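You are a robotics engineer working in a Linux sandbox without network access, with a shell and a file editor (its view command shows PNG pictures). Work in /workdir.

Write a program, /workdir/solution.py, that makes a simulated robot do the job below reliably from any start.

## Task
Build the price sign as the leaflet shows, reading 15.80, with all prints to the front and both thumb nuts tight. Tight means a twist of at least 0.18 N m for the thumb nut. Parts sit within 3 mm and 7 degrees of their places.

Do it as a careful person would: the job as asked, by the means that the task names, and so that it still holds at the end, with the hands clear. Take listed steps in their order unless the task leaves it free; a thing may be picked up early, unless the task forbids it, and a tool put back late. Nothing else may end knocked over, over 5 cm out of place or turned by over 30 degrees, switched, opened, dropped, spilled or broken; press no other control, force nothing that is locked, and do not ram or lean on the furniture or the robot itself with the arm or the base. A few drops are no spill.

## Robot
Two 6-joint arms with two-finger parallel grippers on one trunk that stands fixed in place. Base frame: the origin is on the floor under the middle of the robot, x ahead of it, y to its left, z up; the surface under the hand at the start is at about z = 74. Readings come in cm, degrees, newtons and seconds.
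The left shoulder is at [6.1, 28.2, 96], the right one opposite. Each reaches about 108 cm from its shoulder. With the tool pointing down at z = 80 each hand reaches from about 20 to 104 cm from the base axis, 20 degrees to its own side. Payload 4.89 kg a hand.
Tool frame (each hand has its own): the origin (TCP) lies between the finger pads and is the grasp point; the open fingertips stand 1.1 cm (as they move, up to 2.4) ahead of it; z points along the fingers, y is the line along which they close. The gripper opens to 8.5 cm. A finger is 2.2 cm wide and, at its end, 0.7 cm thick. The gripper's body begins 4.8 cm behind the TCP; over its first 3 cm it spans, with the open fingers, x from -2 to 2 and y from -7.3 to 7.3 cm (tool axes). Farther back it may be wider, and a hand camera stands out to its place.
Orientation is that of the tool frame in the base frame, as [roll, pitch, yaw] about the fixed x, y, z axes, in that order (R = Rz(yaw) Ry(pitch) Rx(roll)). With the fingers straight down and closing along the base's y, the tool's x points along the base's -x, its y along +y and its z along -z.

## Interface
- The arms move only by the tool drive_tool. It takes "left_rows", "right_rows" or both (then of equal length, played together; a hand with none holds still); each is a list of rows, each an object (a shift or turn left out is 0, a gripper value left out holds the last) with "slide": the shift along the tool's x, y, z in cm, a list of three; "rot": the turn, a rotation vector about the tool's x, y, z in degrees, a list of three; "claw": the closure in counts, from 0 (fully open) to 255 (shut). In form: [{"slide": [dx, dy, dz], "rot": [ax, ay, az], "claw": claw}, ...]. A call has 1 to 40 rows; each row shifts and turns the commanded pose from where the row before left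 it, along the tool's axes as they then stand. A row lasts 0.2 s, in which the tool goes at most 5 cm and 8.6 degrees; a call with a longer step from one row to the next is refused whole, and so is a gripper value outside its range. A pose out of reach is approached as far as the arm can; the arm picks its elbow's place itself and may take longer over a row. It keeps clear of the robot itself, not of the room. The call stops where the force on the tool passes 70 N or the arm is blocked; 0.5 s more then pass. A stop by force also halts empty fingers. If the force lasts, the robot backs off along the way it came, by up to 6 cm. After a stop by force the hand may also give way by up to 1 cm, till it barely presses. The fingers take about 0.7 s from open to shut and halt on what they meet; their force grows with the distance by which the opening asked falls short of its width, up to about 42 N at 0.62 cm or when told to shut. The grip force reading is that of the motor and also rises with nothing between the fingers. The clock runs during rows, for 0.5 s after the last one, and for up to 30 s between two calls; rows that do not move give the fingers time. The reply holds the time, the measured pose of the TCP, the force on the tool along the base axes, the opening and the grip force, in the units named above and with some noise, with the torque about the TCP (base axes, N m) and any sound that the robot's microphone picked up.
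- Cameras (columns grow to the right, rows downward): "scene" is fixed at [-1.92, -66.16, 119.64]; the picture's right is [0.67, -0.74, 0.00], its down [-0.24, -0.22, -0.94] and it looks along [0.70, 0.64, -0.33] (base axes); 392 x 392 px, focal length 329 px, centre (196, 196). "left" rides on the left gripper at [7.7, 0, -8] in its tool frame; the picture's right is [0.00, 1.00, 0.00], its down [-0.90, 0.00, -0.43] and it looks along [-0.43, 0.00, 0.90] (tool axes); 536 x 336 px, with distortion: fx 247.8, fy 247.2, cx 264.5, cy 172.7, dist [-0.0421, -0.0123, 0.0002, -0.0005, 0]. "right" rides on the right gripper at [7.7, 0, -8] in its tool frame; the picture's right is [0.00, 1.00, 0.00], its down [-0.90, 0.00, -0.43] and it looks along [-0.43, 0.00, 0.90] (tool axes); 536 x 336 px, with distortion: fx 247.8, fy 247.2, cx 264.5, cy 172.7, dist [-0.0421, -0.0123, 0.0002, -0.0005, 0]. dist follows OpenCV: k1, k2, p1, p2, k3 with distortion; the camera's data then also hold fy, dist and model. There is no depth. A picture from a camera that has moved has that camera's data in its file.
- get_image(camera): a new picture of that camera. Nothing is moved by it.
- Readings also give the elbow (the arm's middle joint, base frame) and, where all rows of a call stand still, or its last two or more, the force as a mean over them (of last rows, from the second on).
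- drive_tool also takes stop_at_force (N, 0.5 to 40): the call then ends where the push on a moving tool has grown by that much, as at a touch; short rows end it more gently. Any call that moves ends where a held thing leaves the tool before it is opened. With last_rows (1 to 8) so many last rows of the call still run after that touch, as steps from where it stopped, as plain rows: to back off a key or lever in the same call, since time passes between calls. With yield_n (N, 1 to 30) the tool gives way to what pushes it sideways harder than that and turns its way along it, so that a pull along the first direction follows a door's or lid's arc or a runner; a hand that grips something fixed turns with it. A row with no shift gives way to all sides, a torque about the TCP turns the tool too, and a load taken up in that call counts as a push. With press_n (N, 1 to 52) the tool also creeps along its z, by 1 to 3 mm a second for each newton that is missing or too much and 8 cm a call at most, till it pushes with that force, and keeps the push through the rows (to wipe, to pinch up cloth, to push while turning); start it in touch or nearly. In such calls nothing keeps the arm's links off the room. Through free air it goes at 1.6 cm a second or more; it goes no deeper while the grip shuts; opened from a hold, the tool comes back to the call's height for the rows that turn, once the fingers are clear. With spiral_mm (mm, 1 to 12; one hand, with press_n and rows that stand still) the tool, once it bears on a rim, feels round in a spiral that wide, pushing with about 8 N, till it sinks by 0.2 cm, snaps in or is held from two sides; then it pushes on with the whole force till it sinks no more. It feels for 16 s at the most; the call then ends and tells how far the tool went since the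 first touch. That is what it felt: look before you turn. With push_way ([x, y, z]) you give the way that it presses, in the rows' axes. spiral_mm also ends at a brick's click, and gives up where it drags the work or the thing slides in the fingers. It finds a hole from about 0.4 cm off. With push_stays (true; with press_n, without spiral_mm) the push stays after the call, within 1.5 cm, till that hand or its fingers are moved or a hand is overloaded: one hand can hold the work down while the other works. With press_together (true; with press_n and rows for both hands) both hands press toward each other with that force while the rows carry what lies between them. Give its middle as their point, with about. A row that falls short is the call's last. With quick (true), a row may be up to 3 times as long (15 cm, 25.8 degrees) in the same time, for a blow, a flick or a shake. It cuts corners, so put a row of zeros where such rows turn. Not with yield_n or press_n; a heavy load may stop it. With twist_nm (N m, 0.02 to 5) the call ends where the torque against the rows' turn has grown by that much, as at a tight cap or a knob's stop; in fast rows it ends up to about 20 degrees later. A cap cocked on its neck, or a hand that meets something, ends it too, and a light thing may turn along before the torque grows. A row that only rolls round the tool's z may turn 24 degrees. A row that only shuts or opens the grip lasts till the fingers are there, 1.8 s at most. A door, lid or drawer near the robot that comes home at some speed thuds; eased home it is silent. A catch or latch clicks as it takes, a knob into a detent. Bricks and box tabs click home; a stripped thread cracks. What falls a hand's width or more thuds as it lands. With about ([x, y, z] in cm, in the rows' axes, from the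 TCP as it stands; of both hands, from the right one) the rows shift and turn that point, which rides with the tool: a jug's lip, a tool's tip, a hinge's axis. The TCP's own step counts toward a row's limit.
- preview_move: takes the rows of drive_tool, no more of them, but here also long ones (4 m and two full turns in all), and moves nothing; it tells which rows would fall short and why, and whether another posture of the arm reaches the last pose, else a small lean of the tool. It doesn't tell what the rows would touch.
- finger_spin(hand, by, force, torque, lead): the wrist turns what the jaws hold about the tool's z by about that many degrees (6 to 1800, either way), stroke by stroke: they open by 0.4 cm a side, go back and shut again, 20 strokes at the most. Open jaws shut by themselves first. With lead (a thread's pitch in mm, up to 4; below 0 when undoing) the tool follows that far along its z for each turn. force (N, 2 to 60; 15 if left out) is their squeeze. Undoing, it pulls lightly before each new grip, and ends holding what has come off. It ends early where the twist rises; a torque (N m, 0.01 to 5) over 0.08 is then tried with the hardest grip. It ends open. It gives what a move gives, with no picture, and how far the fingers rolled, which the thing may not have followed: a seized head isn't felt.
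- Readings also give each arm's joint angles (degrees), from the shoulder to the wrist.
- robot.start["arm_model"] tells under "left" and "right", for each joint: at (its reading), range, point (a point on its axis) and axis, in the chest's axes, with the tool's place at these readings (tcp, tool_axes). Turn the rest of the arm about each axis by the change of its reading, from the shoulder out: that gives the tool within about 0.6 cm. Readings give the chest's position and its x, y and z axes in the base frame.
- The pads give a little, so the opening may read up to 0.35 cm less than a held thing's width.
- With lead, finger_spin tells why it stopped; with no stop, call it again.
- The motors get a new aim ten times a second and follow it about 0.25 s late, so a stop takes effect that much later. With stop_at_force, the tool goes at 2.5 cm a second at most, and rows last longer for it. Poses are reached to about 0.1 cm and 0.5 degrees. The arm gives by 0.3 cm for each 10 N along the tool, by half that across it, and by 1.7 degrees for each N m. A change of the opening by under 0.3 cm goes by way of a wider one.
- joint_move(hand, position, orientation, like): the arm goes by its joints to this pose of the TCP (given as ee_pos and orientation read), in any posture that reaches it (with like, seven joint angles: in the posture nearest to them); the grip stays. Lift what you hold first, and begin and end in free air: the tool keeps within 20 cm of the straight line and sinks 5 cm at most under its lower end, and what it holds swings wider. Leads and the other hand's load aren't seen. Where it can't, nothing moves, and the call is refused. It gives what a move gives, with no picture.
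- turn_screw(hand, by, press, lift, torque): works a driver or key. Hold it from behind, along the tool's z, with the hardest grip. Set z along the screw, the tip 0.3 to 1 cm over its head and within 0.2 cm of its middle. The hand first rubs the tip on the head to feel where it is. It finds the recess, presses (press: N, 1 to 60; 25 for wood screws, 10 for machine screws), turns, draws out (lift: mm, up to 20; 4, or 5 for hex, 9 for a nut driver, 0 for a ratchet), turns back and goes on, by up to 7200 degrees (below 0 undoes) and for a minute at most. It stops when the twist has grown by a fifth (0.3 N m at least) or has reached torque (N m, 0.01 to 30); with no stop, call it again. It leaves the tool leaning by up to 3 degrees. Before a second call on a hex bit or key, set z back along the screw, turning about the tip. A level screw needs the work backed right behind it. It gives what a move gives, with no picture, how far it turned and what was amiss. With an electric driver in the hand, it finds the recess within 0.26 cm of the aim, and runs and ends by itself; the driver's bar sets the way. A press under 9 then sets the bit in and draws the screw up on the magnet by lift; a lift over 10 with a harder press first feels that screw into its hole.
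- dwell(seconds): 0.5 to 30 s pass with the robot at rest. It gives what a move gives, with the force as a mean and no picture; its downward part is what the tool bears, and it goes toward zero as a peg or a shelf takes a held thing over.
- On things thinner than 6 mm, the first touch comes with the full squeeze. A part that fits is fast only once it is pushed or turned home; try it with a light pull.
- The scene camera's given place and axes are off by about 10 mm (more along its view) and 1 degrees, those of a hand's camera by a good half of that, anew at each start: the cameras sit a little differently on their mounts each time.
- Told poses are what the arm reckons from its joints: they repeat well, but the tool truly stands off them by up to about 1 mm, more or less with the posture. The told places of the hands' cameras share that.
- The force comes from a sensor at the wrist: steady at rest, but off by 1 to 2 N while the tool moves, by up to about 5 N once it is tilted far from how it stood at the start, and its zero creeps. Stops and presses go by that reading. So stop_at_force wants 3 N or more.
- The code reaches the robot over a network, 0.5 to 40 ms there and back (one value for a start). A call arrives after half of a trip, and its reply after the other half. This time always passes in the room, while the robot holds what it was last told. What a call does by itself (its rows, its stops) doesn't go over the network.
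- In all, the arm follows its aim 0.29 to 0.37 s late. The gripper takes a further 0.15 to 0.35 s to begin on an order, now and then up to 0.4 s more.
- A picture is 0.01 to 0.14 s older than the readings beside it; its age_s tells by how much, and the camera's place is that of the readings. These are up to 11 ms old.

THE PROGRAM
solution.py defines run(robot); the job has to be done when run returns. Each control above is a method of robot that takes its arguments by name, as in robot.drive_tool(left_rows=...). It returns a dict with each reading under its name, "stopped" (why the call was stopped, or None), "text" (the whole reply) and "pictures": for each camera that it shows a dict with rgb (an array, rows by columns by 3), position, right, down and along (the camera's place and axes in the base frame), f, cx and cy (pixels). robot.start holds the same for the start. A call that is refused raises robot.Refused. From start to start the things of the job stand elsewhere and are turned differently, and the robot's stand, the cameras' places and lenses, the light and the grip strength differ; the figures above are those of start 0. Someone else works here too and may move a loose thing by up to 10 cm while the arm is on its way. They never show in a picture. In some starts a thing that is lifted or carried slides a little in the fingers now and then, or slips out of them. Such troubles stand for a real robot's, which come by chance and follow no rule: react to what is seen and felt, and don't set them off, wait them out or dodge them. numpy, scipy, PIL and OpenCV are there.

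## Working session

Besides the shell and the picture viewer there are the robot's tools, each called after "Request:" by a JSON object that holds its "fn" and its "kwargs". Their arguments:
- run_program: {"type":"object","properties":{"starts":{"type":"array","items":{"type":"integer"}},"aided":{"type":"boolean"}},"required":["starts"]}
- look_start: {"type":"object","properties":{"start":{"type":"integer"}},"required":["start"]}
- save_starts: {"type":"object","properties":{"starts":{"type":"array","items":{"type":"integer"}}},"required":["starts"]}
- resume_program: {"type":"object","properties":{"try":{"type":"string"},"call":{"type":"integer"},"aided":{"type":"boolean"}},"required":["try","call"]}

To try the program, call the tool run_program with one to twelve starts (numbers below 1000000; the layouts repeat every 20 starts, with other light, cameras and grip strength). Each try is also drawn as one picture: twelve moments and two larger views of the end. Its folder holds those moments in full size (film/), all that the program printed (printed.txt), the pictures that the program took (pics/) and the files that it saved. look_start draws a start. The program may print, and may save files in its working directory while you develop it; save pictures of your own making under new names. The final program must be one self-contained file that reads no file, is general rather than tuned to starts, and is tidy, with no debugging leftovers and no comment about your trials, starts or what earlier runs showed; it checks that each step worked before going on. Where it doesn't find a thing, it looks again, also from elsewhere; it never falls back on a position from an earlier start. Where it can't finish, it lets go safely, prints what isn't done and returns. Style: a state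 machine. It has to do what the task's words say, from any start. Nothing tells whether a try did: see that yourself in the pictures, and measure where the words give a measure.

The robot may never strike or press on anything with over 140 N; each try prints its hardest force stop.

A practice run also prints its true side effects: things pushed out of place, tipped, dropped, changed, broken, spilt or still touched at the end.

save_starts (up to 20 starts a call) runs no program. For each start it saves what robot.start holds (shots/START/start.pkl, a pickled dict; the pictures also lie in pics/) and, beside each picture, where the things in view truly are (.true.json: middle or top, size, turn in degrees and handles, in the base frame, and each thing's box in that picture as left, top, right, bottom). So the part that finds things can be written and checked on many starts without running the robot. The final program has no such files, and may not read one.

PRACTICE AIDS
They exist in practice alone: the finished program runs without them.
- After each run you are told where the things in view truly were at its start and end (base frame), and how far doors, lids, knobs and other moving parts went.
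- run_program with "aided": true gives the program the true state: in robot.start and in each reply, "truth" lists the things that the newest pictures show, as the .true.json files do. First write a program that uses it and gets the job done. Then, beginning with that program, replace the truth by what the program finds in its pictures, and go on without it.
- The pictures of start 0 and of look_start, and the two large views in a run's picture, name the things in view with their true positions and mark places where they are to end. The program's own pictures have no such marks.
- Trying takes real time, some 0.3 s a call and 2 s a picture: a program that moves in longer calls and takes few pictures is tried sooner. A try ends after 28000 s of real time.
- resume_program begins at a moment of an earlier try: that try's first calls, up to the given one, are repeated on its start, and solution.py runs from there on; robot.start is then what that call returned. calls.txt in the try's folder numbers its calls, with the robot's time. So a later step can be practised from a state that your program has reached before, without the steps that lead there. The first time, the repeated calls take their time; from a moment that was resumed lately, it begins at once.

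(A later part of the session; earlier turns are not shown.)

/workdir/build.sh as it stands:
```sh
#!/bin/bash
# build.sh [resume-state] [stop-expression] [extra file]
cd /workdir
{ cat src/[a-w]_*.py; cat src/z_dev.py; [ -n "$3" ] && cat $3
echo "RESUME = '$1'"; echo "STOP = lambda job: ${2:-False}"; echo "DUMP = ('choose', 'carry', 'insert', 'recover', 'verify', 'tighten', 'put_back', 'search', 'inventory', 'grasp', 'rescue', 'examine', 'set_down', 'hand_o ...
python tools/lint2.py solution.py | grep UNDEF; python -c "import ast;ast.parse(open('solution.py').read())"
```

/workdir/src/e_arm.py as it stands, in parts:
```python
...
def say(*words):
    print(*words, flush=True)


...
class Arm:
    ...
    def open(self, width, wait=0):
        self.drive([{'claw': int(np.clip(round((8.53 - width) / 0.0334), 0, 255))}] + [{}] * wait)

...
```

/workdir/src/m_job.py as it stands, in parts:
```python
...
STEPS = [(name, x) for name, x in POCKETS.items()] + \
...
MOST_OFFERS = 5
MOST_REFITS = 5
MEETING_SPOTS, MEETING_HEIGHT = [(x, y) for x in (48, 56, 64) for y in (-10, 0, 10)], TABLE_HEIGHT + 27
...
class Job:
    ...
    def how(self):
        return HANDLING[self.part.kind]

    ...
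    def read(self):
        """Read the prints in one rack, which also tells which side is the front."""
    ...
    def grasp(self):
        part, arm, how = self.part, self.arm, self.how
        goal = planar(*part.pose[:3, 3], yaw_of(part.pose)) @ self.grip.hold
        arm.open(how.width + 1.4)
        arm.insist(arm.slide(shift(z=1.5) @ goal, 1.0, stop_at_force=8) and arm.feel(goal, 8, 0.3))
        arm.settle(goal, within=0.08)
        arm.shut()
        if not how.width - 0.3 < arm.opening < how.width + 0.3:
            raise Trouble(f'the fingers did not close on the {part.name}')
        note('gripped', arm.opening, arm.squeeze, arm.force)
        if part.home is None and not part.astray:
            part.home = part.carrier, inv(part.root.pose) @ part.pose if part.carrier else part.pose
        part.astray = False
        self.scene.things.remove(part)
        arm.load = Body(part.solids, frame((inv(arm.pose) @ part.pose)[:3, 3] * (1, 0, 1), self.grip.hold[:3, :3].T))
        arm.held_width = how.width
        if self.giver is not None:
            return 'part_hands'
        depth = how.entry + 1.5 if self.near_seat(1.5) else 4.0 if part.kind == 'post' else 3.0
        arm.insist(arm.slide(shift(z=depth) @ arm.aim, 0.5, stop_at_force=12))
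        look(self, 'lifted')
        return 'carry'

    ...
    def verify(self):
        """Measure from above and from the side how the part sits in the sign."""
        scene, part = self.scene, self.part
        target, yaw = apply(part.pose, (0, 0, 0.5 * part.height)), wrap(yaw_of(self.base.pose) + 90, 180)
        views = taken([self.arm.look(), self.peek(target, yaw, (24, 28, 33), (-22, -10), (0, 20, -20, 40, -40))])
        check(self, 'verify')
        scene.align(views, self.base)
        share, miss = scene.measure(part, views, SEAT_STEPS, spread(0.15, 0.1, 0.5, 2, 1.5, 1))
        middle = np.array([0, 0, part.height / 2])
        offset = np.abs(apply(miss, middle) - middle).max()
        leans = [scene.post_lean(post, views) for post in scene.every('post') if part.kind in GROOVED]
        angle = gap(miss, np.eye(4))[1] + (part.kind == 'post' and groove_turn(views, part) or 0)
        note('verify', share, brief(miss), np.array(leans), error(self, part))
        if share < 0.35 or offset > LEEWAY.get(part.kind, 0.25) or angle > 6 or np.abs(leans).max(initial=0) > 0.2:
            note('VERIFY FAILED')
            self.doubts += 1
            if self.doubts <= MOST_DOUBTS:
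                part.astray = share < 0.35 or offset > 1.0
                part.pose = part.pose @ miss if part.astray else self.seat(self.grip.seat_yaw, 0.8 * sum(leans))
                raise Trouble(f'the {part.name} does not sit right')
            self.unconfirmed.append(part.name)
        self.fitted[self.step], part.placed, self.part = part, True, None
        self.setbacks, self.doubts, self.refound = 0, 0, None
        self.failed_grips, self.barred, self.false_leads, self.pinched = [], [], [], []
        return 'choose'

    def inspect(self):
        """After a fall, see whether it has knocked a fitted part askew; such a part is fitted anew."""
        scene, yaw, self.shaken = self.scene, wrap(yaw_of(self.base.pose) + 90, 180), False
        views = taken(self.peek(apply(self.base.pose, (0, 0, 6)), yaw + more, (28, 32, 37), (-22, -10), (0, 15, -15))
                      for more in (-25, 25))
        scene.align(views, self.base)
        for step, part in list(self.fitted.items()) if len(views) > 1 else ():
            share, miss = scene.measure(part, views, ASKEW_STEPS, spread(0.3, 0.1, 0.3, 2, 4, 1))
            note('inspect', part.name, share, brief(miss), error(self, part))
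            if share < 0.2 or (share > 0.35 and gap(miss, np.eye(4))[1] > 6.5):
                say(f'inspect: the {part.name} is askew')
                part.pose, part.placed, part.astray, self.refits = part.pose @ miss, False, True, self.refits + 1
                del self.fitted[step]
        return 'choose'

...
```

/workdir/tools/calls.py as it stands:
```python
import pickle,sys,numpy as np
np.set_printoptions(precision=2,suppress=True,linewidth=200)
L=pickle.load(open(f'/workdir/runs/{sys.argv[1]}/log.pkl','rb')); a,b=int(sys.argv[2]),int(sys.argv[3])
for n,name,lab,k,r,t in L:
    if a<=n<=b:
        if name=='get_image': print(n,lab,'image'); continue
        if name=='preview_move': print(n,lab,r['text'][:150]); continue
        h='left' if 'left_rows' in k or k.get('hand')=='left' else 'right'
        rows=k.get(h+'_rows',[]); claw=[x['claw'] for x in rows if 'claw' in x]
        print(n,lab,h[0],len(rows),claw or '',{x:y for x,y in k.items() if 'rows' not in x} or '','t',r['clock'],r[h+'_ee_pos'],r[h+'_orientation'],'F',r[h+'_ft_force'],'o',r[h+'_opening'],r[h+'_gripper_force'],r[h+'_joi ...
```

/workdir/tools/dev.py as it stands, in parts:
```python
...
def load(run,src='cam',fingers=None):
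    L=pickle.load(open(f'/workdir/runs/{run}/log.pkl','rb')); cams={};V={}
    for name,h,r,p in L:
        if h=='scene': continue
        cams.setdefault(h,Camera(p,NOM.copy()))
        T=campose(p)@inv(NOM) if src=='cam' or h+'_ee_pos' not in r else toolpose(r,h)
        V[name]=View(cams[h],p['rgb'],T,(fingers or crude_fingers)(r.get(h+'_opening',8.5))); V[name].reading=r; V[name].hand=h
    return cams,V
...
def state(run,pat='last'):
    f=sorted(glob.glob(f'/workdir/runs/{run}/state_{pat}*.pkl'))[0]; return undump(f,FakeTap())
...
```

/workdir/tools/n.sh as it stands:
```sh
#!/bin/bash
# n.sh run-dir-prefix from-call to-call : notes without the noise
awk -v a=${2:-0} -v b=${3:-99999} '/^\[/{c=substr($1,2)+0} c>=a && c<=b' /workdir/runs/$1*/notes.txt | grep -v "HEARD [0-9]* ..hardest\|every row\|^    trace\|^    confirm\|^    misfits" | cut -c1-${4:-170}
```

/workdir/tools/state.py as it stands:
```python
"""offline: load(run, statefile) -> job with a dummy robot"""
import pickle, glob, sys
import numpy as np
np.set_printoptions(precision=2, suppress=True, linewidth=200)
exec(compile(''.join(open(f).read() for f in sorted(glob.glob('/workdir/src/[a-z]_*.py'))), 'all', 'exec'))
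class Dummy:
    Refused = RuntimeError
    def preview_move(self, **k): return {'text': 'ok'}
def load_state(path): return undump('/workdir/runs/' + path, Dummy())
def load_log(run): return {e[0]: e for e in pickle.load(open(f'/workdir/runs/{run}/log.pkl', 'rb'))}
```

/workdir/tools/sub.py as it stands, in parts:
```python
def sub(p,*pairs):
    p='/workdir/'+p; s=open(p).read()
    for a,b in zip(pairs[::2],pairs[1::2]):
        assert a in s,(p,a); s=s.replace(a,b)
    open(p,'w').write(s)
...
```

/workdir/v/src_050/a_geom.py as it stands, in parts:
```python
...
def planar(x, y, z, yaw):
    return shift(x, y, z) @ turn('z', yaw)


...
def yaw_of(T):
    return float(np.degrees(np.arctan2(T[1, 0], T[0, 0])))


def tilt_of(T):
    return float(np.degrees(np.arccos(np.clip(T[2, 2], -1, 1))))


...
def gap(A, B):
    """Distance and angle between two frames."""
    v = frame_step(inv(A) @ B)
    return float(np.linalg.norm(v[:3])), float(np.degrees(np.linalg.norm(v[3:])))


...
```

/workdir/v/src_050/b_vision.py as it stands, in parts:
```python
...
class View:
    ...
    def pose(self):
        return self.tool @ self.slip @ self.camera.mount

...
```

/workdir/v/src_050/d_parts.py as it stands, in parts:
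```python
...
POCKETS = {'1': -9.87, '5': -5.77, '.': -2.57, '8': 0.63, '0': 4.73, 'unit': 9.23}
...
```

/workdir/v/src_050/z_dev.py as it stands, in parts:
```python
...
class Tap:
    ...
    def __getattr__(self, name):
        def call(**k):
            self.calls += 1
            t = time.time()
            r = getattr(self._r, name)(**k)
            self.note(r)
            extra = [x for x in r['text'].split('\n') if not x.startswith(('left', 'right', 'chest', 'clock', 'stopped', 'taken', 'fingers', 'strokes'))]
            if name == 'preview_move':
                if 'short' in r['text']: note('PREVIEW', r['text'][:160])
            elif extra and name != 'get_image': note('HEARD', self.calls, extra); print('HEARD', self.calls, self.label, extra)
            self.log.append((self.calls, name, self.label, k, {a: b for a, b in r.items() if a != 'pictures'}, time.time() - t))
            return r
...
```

```bash
cd /workdir; python - <<'EOF'
exec(open('/workdir/tools/sub.py').read())
sub('src/m_job.py', '''        """After a fall, see whether it has knocked a fitted part askew; such a part is fitted anew."""''',
 '''        """After a fall, and before the bar shuts the tiles in, see whether a fitted part has been knocked askew;
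        such a part is fitted anew."""''')
sub('src/m_job.py', """            if share < 0.2 or (share > 0.35 and gap(miss, np.eye(4))[1] > 6.5):
                say(f'inspect: the {part.name} is askew')
                part.pose, part.placed, part.astray, self.refits = part.pose @ miss, False, True, self.refits + 1
                del self.fitted[step]
""", """            if share < 0.2 or (share > 0.35 and tilt_of(miss) > 4):
                say(f'inspect: the {part.name} is askew')
                part.placed, part.astray, self.refits = False, share < 0.2 or abs(miss[0, 2]) > 0.1, self.refits + 1
                part.pose = part.pose @ miss if part.astray else part.pose
                del self.fitted[step]
""")
sub('src/m_job.py', """        self.setbacks, self.doubts, self.refound = 0, 0, None
""", """        self.shaken |= self.step == STEPS.index(('bar', 0))
        self.setbacks, self.doubts, self.refound = 0, 0, None
""")
sub('src/m_job.py', """        goal = planar(*part.pose[:3, 3], yaw_of(part.pose)) @ self.grip.hold
        arm.open(how.width + 1.4)
""", """        goal = planar(*part.pose[:3, 3], yaw_of(part.pose)) @ self.grip.hold
        arm.open(how.width + (3.0 if part.carrier is self.base else 1.4))
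""")
EOF
grep -n "def tilt_of" -A3 src/a_geom.py; ls runs/049_start236/state_choose*; tools/n.sh 049_start236 0 9999 150 | grep "choose\|inspect" | head -30
```

```text
60:def tilt_of(T):
61-    return float(np.degrees(np.arccos(np.clip(T[2, 2], -1, 1))))
62-
63-
runs/049_start236/state_choose_166.pkl
runs/049_start236/state_choose_195.pkl
runs/049_start236/state_choose_226.pkl
runs/049_start236/state_choose_254.pkl
runs/049_start236/state_choose_283.pkl
runs/049_start236/state_choose_310.pkl
runs/049_start236/state_choose_379.pkl
runs/049_start236/state_choose_385.pkl
runs/049_start236/state_choose_414.pkl
runs/049_start236/state_choose_428.pkl
runs/049_start236/state_choose_437.pkl
runs/049_start236/state_choose_513.pkl
runs/049_start236/state_choose_577.pkl
runs/049_start236/state_choose_60.pkl
runs/049_start236/state_choose_628.pkl
runs/049_start236/state_choose_663.pkl
runs/049_start236/state_choose_701.pkl
runs/049_start236/state_choose_731.pkl
runs/049_start236/state_choose_87.pkl
[60] 74s choose 
[87] 117s choose 
[166] 274s choose 5
[195] 316s choose 
[226] 360s choose 
[254] 406s choose 
[283] 449s choose 
[310] 492s choose 
[379] 615s choose 
[379] 615s inspect 
    inspect 1 0.8 [-0.1  -0.02 -0.12  5.2  -0.62 -0.06] err -0.20 -0.36 0.00 yaw 0.3 tilt 7
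    inspect 5 0.59 [-0.04  0.   -0.02 -0.06  0.06  0.14] err -0.11 0.01 0.00 yaw -0.7 tilt 0
    inspect . 0.51 [ 0.1  -0.01 -0.01  0.09 -0.71 -0.11] err -0.11 -0.07 0.00 yaw 0.3 tilt 0
    inspect 8 0.59 [-0.05 -0.02  0.07  0.22  0.95  0.04] err -0.10 -0.04 0.00 yaw 0.3 tilt 0
    inspect 0 0.71 [-0.01  0.01  0.02  0.04  0.21  0.07] err -0.10 0.02 0.00 yaw 0.3 tilt 0
    inspect unit 0.82 [-0.04 -0.    0.01  0.5   0.36  0.4 ] err -0.10 0.00 0.00 yaw 0.3 tilt 0
    inspect post 0.46 [ 0.01 -0.03 -0.08 -0.14 -0.02 -0.24] err -0.09 0.01 0.00 yaw 0.3 tilt 0
[385] 620s choose 
[414] 669s choose 
[428] 690s choose bar
[437] 698s choose bar
[513] 791s choose 
[577] 873s choose 
[628] 942s choose 
[663] 1154s choose 
[701] 1370s choose 
[731] 1417s choose 
```

```bash
cd /workdir; python - <<'EOF'
exec(open('/workdir/tools/sub.py').read())
sub('src/m_job.py', '''        """After a fall, and before the bar shuts the tiles in, see whether a fitted part has been knocked askew;
        such a part is fitted anew."""''', '''        """After the last tile and after a fall, see whether a fitted part has been knocked askew;
        such a part is fitted anew."""''')
sub('src/m_job.py', "self.shaken |= self.step == STEPS.index(('bar', 0))", "self.shaken |= self.step == len(POCKETS)")
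EOF
./build.sh 049_start236/state_choose_379.pkl "job.step == 8" | grep -v "long\|unused"
```

```text
(no output)
```

Request:
{"fn": "resume_program", "kwargs": {"try": "049_start236", "call": 379, "aided": true}}

```text
start 236: the program ran to its end; ended at 717 s after 67 calls; force stops 0; side effects: none; picture: runs/053_start236/film.png
truly, at the start (base frame, cm): sign base middle [63.5, 4.0, 76.2], turned -92.0 degrees; number one tile middle [38.9, 27.9, 78.3], turned -111.0 degrees; number five tile middle [60.8, 27.9, 78.3], turned -87.0 degrees; decimal point tile middle [36.6, 21.8, 78.3], turned -111.0 degrees; number eight tile middle [59.8, 47.6, 78.3], turned -87.0 degrees; number zero tile middle [41.2, 34.1, 78.3], turned -111.0 degrees; unit tile middle [60.2, 41.0, 78.3], turned -87.0 degrees; grooved post middle [48.6, -26.3, 84.0], turned -95.0 degrees; grooved post middle [48.0, -33.3, 84.0], turned 85.0 degrees; middle bar middle [43.3, 2.8, 74.7], turned 27.0 degrees; name board middle [66.6, -29.0, 78.4], turned -83.0 degrees; top rail middle [73.4, 10.5, 75.3], turned 94.0 degrees; offer star middle [74.1, 31.9, 79.2], turned -104.0 degrees; thumb nut middle [37.0, -7.7, 74.8], turned 57.0 degrees; thumb nut middle [47.2, -19.4, 74.8], turned 47.0 degrees; number six tile middle [43.6, 40.3, 78.3], turned -111.0 degrees
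truly, at the end (base frame, cm): sign base middle [63.5, 4.0, 76.2], turned -92.0 degrees; number one tile middle [63.8, 13.9, 79.1], turned -92.0 degrees; number five tile middle [63.7, 9.7, 79.1], turned -93.0 degrees; decimal point tile middle [63.5, 6.5, 79.1], turned -92.0 degrees; number eight tile middle [63.4, 3.3, 79.1], turned -92.0 degrees; number zero tile middle [63.3, -0.8, 79.1], turned -92.0 degrees; unit tile middle [63.1, -5.3, 79.1], turned -92.0 degrees; grooved post middle [64.0, 17.2, 84.8], turned -92.0 degrees; grooved post middle [63.0, -9.3, 84.8], turned 88.0 degrees; middle bar middle [43.3, 2.8, 74.7], turned 27.0 degrees; name board middle [66.6, -29.0, 78.4], turned -83.0 degrees; top rail middle [73.4, 10.5, 75.3], turned 94.0 degrees; thumb nut middle [37.0, -7.7, 74.8], turned 57.0 degrees; thumb nut middle [47.2, -19.4, 74.8], turned 47.0 degrees; name board holder middle [66.6, -29.0, 75.0], turned -83.0 degrees; post holder middle [48.3, -29.8, 75.5], turned -95.0 degrees
inspect: the 1 is askew
EVENT 403 carry 1 carried: 1 held err -0.08 0.00 -0.47 yaw 0.2 tilt 0 [85.8, 92.8] open 0.92
EVENT 408 insert 1 inserted: 1 held err -0.17 -0.02 -0.43 yaw 0.8 tilt 0 [75.6, 82.6] open 0.92
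Not done; still to be fitted: bar, board, rail, nut, nut, star
step 8 calls 446 pictures 16 real 58 own 2 clock 717.0
```

```bash
cd /workdir; ls runs/034_start200 runs/034_start200/film; grep -rl "truly" runs/034_start200 | head; ls tools | tr '\n' ' '; sed -n 125,160p src/z_dev.py | cut -c1-200
```

```text
runs/034_start200:
calls.txt
film
film.png
pics
printed.txt
solution.py

runs/034_start200/film:
00_0s.png
01_33s.png
02_80s.png
03_145s.png
04_215s.png
05_305s.png
06_431s.png
07_595s.png
08_775s.png
09_1029s.png
10_1241s.png
11_1420s.png
calls.py dev.py lint.py lint2.py mont.py n.sh samples.py state.py strip.py sub.py summ.py t1.py t10.py t11.py t12.py t13.py t14.py t15.py t16.py t17.py t18.py t19.py t2.py t20.py t21.py t22.py t23.py t24.py t25.py t26.py t27.py t28.py t29.py t3.py t30.py t31.py t32.py t33.py t34.py t35.py t36.py t37.py t38.py t39.py t4.py t40.py t41.py t42.py t43.py t44.py t45.py t5.py t50.py t51.py t52.py t53.py t6.py t60.py t61.py t62.py t63.py t7.py t8.py t9.py truth.py             line = f'EVENT {job.robot.calls} {job.robot.label} {where}: {thing.name} {"held" if thing is held else ""} {error(job, thing)} {t["foot_top_z"]} open {job.arm.opening}'
            note(line); print(line)


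def traced(job, oriented):
    t = truth_of(job, job.part)
    line = f'TRACED {job.robot.calls} {job.part.name} at {np.round(job.part.middle, 1)} tilt {tilt_of(job.part.pose):.0f} {oriented}'
    if t: line += f' err {np.round(np.array(t[0]["centre"]) - job.part.middle, 2)} tilt {t[0]["tilt"]}'
    note(line); print(line)


def run(robot):
    np.set_printoptions(precision=2, suppress=True, linewidth=200)
    global NOTES
    NOTES = open('notes.txt', 'w')
    t0 = time.time()
    if RESUME:
        tap = Tap(robot, int(RESUME.split('_')[-1][:-4]))
        job = undump('/workdir/runs/' + RESUME, tap)
    else:
        tap = Tap(robot)
        job = Job(tap)
    try:
        while job.state != 'end':
            tap.label = f'{job.state} {getattr(job.part, "name", "")}'
            dump(job, tap, f'state_{job.state}_{tap.calls}.pkl') if job.state in DUMP else None
            print(f'[{tap.calls}] {tap.clock:.0f}s {tap.label}', flush=True, file=NOTES)
            if STOP and STOP(job): break
            job.advance()
    except Exception:
        traceback.print_exc(file=NOTES); NOTES.flush(); print('CRASH', tap.label, traceback.format_exc().strip().split('\n')[-1])
    job.report()
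    pickle.dump(tap.log, open('log.pkl', 'wb'))
    dump(job, tap, f'state_last_{tap.calls}.pkl')
    print('step', job.step, 'calls', tap.calls, 'pictures', sum(l[1] == 'get_image' for l in tap.log), 'real', round(time.time() - t0), 'own', round(time.time() - t0 - sum(l[-1] for l in tap.log)), 'c
```

```bash
cd /workdir; cat > tools/ends.py <<'EOF'
"""ends.py prefix... : offsets of the parts from their places, by the last truth in the log"""
import pickle, glob, sys, numpy as np
PL = {'number one tile': [(-9.875, 5.1)], 'number five tile': [(-5.775, 5.1)], 'decimal point tile': [(-2.575, 5.1)], 'number eight tile': [(.625, 5.1)],
      'number zero tile': [(4.725, 5.1)], 'unit tile': [(9.225, 5.1)], 'grooved post': [(-13.3, 10.8), (13.3, 10.8)], 'middle bar': [(0, 9.5)],
      'name board': [(0, 13.8)], 'top rail': [(0, 18.9)], 'thumb nut': [(-13.3, 19.6), (13.3, 19.6)], 'offer star': [(0, 23.2)]}
for pre in sys.argv[1:]:
  for d in sorted(glob.glob(f'/workdir/runs/{pre}*')):
    try: L = pickle.load(open(d + '/log.pkl', 'rb'))
    except Exception: continue
    if 'is built' not in open(d + '/printed.txt').read(): continue
    last = {}
    for e in L:
        tr = e[4].get('truth') or []
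        tr = tr.get('things', []) if isinstance(tr, dict) else tr
        base = [t for t in tr if t['name'] == 'sign base']
        if not base: continue
        b = base[0]; a = np.radians(b['yaw']); R = np.array([[np.cos(a), np.sin(a), 0], [-np.sin(a), np.cos(a), 0], [0, 0, 1]])
        for t in tr:
            for k, (x, z) in enumerate(PL.get(t['name'], [])):
                off = R @ (np.array(t['centre']) - [*b['centre'][:2], 74]) - [x, 0, z]
                if np.linalg.norm(off) < 2: last[t['name'], k] = (np.linalg.norm(off), t['tilt'], off)
    bad = [f'{n[0][:12]} {v[0]:.2f}/{v[1]}' for n, v in last.items() if v[0] > 0.2 or v[1] > 3]
    print(d.split('/')[-1], len(last), f'max {max(v[0] for v in last.values()):.2f}', *bad)
EOF
python tools/ends.py 028 03 04 05 | awk '{ if (NF>4 || $2<14) print; else n++ } END {print n, "clean"}'
```

```text
028_start143 14 max 0.22 offer star 0.22/3
028_start144 14 max 0.20 offer star 0.20/3
032_start163 14 max 0.22 thumb nut 0.21/0 offer star 0.22/2
038_start219 14 max 0.30 number one t 0.25/7 number five  0.30/7 decimal poin 0.30/7 number eight 0.28/7
048_start230 14 max 0.22 offer star 0.22/2
049_start236 14 max 0.35 number one t 0.35/7
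051_start241 14 max 0.36 number one t 0.36/7
41 clean
```

```bash
cd /workdir; sed -i 's/^MOST_REFITS = 5/MOST_REFITS = 8/' src/m_job.py
./build.sh 051_start238/state_set_down_555.pkl "job.step == 8" | grep -v "long\|unused"
```

```text
(no output)
```

Request:
{"fn": "resume_program", "kwargs": {"try": "051_start238", "call": 555, "aided": true}}

```text
start 238: the program ran to its end; ended at 1016 s after 53 calls; force stops 0; side effects: none; picture: runs/054_start238/film.png
truly, at the start (base frame, cm): sign base middle [55.8, 0.8, 76.2], turned -97.0 degrees; number one tile middle [36.7, 24.8, 78.3], turned -90.0 degrees; number five tile middle [61.9, 30.0, 78.3], turned -96.0 degrees; decimal point tile middle [36.6, 18.2, 78.3], turned -90.0 degrees; number eight tile middle [63.9, 49.7, 78.3], turned -96.0 degrees; number zero tile middle [36.7, 31.4, 78.3], turned -90.0 degrees; unit tile middle [63.3, 43.1, 78.3], turned -96.0 degrees; grooved post middle [41.1, -30.2, 84.0], turned -114.0 degrees; grooved post middle [38.3, -36.6, 84.0], turned 66.0 degrees; middle bar middle [38.2, -8.5, 74.7], turned -89.0 degrees; name board middle [70.6, -19.3, 78.4], turned -114.0 degrees; top rail middle [71.3, 8.2, 75.3], turned -115.0 degrees; offer star middle [72.7, 31.4, 79.2], turned -109.0 degrees; thumb nut middle [45.4, -13.2, 74.8], turned 164.0 degrees; thumb nut middle [46.4, -18.8, 74.8], turned 150.0 degrees; number three tile middle [62.6, 36.6, 78.3], turned -96.0 degrees
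truly, at the end (base frame, cm): sign base middle [55.8, 0.8, 76.2], turned -97.0 degrees; number one tile middle [57.0, 10.5, 79.1], turned -96.0 degrees; number five tile middle [56.8, 6.5, 79.1], turned -97.0 degrees; decimal point tile middle [56.1, 3.3, 79.1], turned -97.0 degrees; number eight tile middle [55.7, 0.1, 79.1], turned -97.0 degrees; number zero tile middle [55.2, -4.0, 79.1], turned -97.0 degrees; unit tile middle [54.7, -8.4, 79.1], turned -97.0 degrees; grooved post middle [57.4, 13.9, 84.8], turned -97.0 degrees; grooved post middle [58.9, -23.1, 75.7], turned 82.0 degrees; middle bar middle [38.2, -8.5, 74.7], turned -89.0 degrees; name board middle [70.8, -19.3, 78.4], turned -114.0 degrees; top rail middle [71.3, 8.2, 75.3], turned -115.0 degrees; offer star middle [72.7, 31.4, 79.2], turned -109.0 degrees; thumb nut middle [45.4, -13.2, 74.8], turned 164.0 degrees; thumb nut middle [46.4, -18.8, 74.8], turned 150.0 degrees; post holder middle [39.7, -33.4, 75.5], turned -114.0 degrees
N', 'stops so far: 1']
HEARD 588 withdraw post ['hardest press of base, trunk or arm so far: 79 N', 'stops so far: 1']
HEARD 589 recover post ['hardest press of base, trunk or arm so far: 79 N', 'stops so far: 1']
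HEARD 590 recover post ['hardest press of base, trunk or arm so far: 79 N', 'stops so far: 1']
examine: the left arm has no free way to [ 31.  38. 112.]
HEARD 591 withdraw post ['hardest press of base, trunk or arm so far: 79 N', 'stops so far: 1']
HEARD 592 withdraw post ['hardest press of base, trunk or arm so far: 79 N', 'stops so far: 1']
HEARD 593 recover post ['hardest press of base, trunk or arm so far: 79 N', 'stops so far: 1']
HEARD 594 recover post ['hardest press of base, trunk or arm so far: 79 N', 'stops so far: 1']
examine: the left arm has no free way to [ 31.  38. 112.]
HEARD 595 withdraw post ['hardest press of base, trunk or arm so far: 79 N', 'stops so far: 1']
HEARD 596 withdraw post ['hardest press of base, trunk or arm so far: 79 N', 'stops so far: 1']
HEARD 597 recover post ['hardest press of base, trunk or arm so far: 79 N', 'stops so far: 1']
HEARD 598 recover post ['hardest press of base, trunk or arm so far: 79 N', 'stops so far: 1']
examine: the left arm has no free way to [ 31.  38. 112.]
HEARD 599 withdraw post ['hardest press of base, trunk or arm so far: 79 N', 'stops so far: 1']
HEARD 600 withdraw post ['hardest press of base, trunk or arm so far: 79 N', 'stops so far: 1']
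HEARD 601 recover post ['hardest press of base, trunk or arm so far: 79 N', 'stops so far: 1']
HEARD 602 recover post ['hardest press of base, trunk or arm so far: 79 N', 'stops so far: 1']
examine: the left arm has no free way to [ 31.  38. 112.]
HEARD 603 withdraw post ['hardest press of base, trunk or arm so far: 79 N', 'stops so far: 1']
HEARD 604 withdraw post ['hardest press of base, trunk or arm so far: 79 N', 'stops so far: 1']
HEARD 605 recover post ['hardest press of base, trunk or arm so far: 79 N', 'stops so far: 1']
HEARD 606 recover post ['hardest press of base, trunk or arm so far: 79 N', 'stops so far: 1']
examine: the left arm has no free way to [ 31.  38. 112.]
HEARD 607 give_up post ['hardest press of base, trunk or arm so far: 79 N', 'stops so far: 1']
HEARD 608 give_up post ['hardest press of base, trunk or arm so far: 79 N', 'stops so far: 1']
finish: the left arm has no free way to [ 31.  38. 112.]
Not done; still to be fitted: post, bar, board, rail, nut, nut, star
step 7 calls 608 pictures 1 real 106 own 59 clock 1016.3
```

```bash
cd /workdir; sed -i "s/if not x.startswith(('left', /if not x.startswith(('hardest', 'stops so', 'left', /" src/z_dev.py; tools/n.sh 054 555 580 200 | head -14; python tools/calls.py 054_start238 556 580 j | cut -c1-260 | head -24
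```

```text
[555] 899s set_down post
    SETBACK set_down the part slipped out of the fingers
[557] 905s recover post
    leads [ 58.76 -22.64  75.97   0.9 ] [ 58.53 -23.26  76.22   0.79] [ 46.49 -55.15  80.31   0.36] [ 47.9  -67.42  77.46   0.27] [ 41.83 -28.21  85.78   0.11] [ 34.58 -40.62  88.53  -0.  ]
[562] 927s examine post
    SETBACK examine the left arm has no free way to [ 31.  38. 112.]
[562] 927s withdraw post
[564] 932s choose post
[564] 932s recover post
    leads
[566] 934s examine post
    SETBACK examine the left arm has no free way to [ 31.  38. 112.]
[566] 934s withdraw post
[568] 938s choose post
556 set_down post every row is in reach
557 set_down post l 26   t 904.8 [54.18, -34.35, 83.19] [180.0, -49.9, -119.8] F [1.9, -0.2, -1.6] o 0.0 34.0 [37.1, 62.4, 0.0, 55.6, 126.7, 40.7, 101.4] 
558 recover post l 7  {'stop_at_force': 30} t 909.5 [54.21, -34.33, 93.19] [180.0, -49.9, -119.7] F [1.0, -0.4, -2.2] o 0.0 35.5 [37.1, 55.8, 0.0, 53.0, 117.4, 40.7, 101.3] 
559 recover post l 1 [1]  t 911.5 [54.22, -34.33, 93.16] [180.0, -50.0, -119.8] F [1.3, -0.4, -1.9] o 8.53 0.1 [37.1, 55.8, 0.0, 53.1, 117.6, 40.6, 101.3] 
560 recover post every row is in reach
561 recover post l 27   t 927.4 [40.32, -39.02, 106.0] [180.0, 12.1, 150.3] F [0.7, -0.6, -0.6] o 8.53 0.1 [60.0, 54.4, 0.0, 25.1, 90.0, 96.1, 29.7] 
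562 recover post image
563 withdraw post l 1 [0]  t 931.4 [40.32, -39.02, 106.01] [180.0, 12.1, 150.3] F [0.5, -0.7, -0.9] o 8.53 0.1 [60.0, 54.4, 0.0, 25.1, 90.0, 96.0, 29.7] 
564 withdraw post l 1  {'stop_at_force': 30} t 932.2 [40.33, -39.03, 106.39] [180.0, 12.1, 150.3] F [-0.3, -1.1, -0.9] o 8.53 0.0 [60.0, 54.6, 0.0, 24.2, 89.3, 96.0, 29.7] 
565 recover post l 1  {'stop_at_force': 30} t 933.1 [40.34, -39.01, 106.87] [180.0, 12.1, 150.3] F [-0.3, -0.7, -0.6] o 8.53 0.1 [60.0, 55.0, 0.0, 22.8, 88.3, 96.0, 29.7] 
566 recover post l 1 [1]  t 934.0 [40.34, -39.02, 106.86] [180.0, 12.1, 150.3] F [0.0, -0.4, -0.5] o 8.53 0.0 [60.0, 55.0, 0.0, 22.8, 88.2, 96.0, 29.7] 
567 withdraw post l 1 [0]  t 937.3 [40.34, -39.02, 106.86] [180.0, 12.1, 150.3] F [0.0, -0.4, -0.5] o 8.53 0.2 [60.0, 55.0, 0.0, 22.8, 88.2, 96.0, 29.7] 
568 withdraw post l 1  {'stop_at_force': 30} t 938.2 [40.34, -39.02, 106.87] [180.0, 12.1, 150.3] F [-0.5, -0.1, -0.3] o 8.53 0.1 [60.0, 55.0, 0.0, 22.8, 88.2, 96.0, 29.7] 
569 recover post l 1  {'stop_at_force': 30} t 939.1 [40.32, -39.01, 107.36] [180.0, 12.1, 150.3] F [-0.6, -0.8, -0.5] o 8.53 0.2 [60.0, 55.4, 0.0, 21.3, 87.1, 96.0, 29.7] 
570 recover post l 1 [1]  t 940.0 [40.32, -39.01, 107.36] [180.0, 12.1, 150.3] F [-0.5, -0.7, -0.3] o 8.53 0.0 [60.0, 55.4, 0.0, 21.2, 87.1, 96.0, 29.7] 
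571 withdraw post l 1 [0]  t 943.4 [40.32, -39.0, 107.37] [180.0, 12.1, 150.3] F [-0.2, -1.1, -0.4] o 8.53 0.0 [60.0, 55.4, 0.0, 21.2, 87.1, 96.0, 29.7] 
572 withdraw post l 1  {'stop_at_force': 30} t 944.3 [40.32, -39.01, 107.37] [180.0, 12.1, 150.3] F [-0.3, -0.7, -0.6] o 8.53 0.1 [60.0, 55.4, 0.0, 21.2, 87.1, 96.0, 29.7] 
573 recover post l 1  {'stop_at_force': 30} t 945.2 [40.35, -39.02, 107.86] [180.0, 12.1, 150.4] F [0.2, -0.1, -0.6] o 8.53 0.1 [59.9, 55.8, 0.0, 19.6, 86.0, 96.0, 29.8] 
574 recover post l 1 [1]  t 946.1 [40.34, -39.02, 107.86] [180.0, 12.1, 150.4] F [0.4, 0.1, -0.4] o 8.53 0.1 [59.9, 55.9, 0.0, 19.6, 85.9, 96.0, 29.8] 
575 withdraw post l 1 [0]  t 949.5 [40.34, -39.01, 107.87] [180.0, 12.1, 150.4] F [0.6, -0.4, -0.8] o 8.53 0.1 [59.9, 55.8, 0.0, 19.6, 85.9, 96.0, 29.8] 
576 withdraw post l 1  {'stop_at_force': 30} t 950.4 [40.34, -39.02, 107.87] [180.0, 12.1, 150.4] F [0.5, -0.3, -0.9] o 8.53 0.0 [59.9, 55.8, 0.0, 19.6, 85.9, 96.0, 29.8] 
577 recover post l 1  {'stop_at_force': 30} t 951.3 [40.32, -39.01, 108.37] [-179.9, 12.1, 150.4] F [0.5, -0.8, -0.8] o 8.53 0.1 [59.9, 56.3, 0.0, 17.9, 84.7, 96.0, 29.7] 
578 recover post l 1 [1]  t 952.2 [40.33, -39.01, 108.37] [-179.9, 12.1, 150.3] F [-0.2, -0.4, -1.1] o 8.53 0.0 [59.9, 56.3, 0.0, 17.9, 84.7, 96.0, 29.7] 
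579 withdraw post l 1 [0]  t 955.8 [40.33, -39.01, 108.37] [-179.9, 12.1, 150.4] F [-0.4, -0.4, -0.9] o 8.53 0.1 [59.9, 56.3, 0.0, 17.9, 84.7, 96.0, 29.7] 
```

```bash
cd /workdir && wc -l src/*.py && ls runs | tail -30
```

```text
    82 src/a_geom.py
   177 src/b_vision.py
   197 src/c_fit.py
   101 src/d_parts.py
   391 src/e_arm.py
   123 src/f_map.py
   293 src/g_scene.py
   220 src/h_stray.py
   149 src/k_pinch.py
   644 src/m_job.py
   287 src/n_rescue.py
    28 src/p_end.py
   159 src/z_dev.py
  2851 total
047_start144
047_start145
047_start147
047_start148
047_start149
047_start157
047_start221
047_start226
048_start226
048_start230
048_start231
048_start232
048_start233
048_start234
049_start226
049_start232
049_start235
049_start236
050_start226
051_start237
051_start238
051_start239
051_start240
051_start241
051_start242
051_start243
051_start244
052_start238
053_start236
054_start238
```

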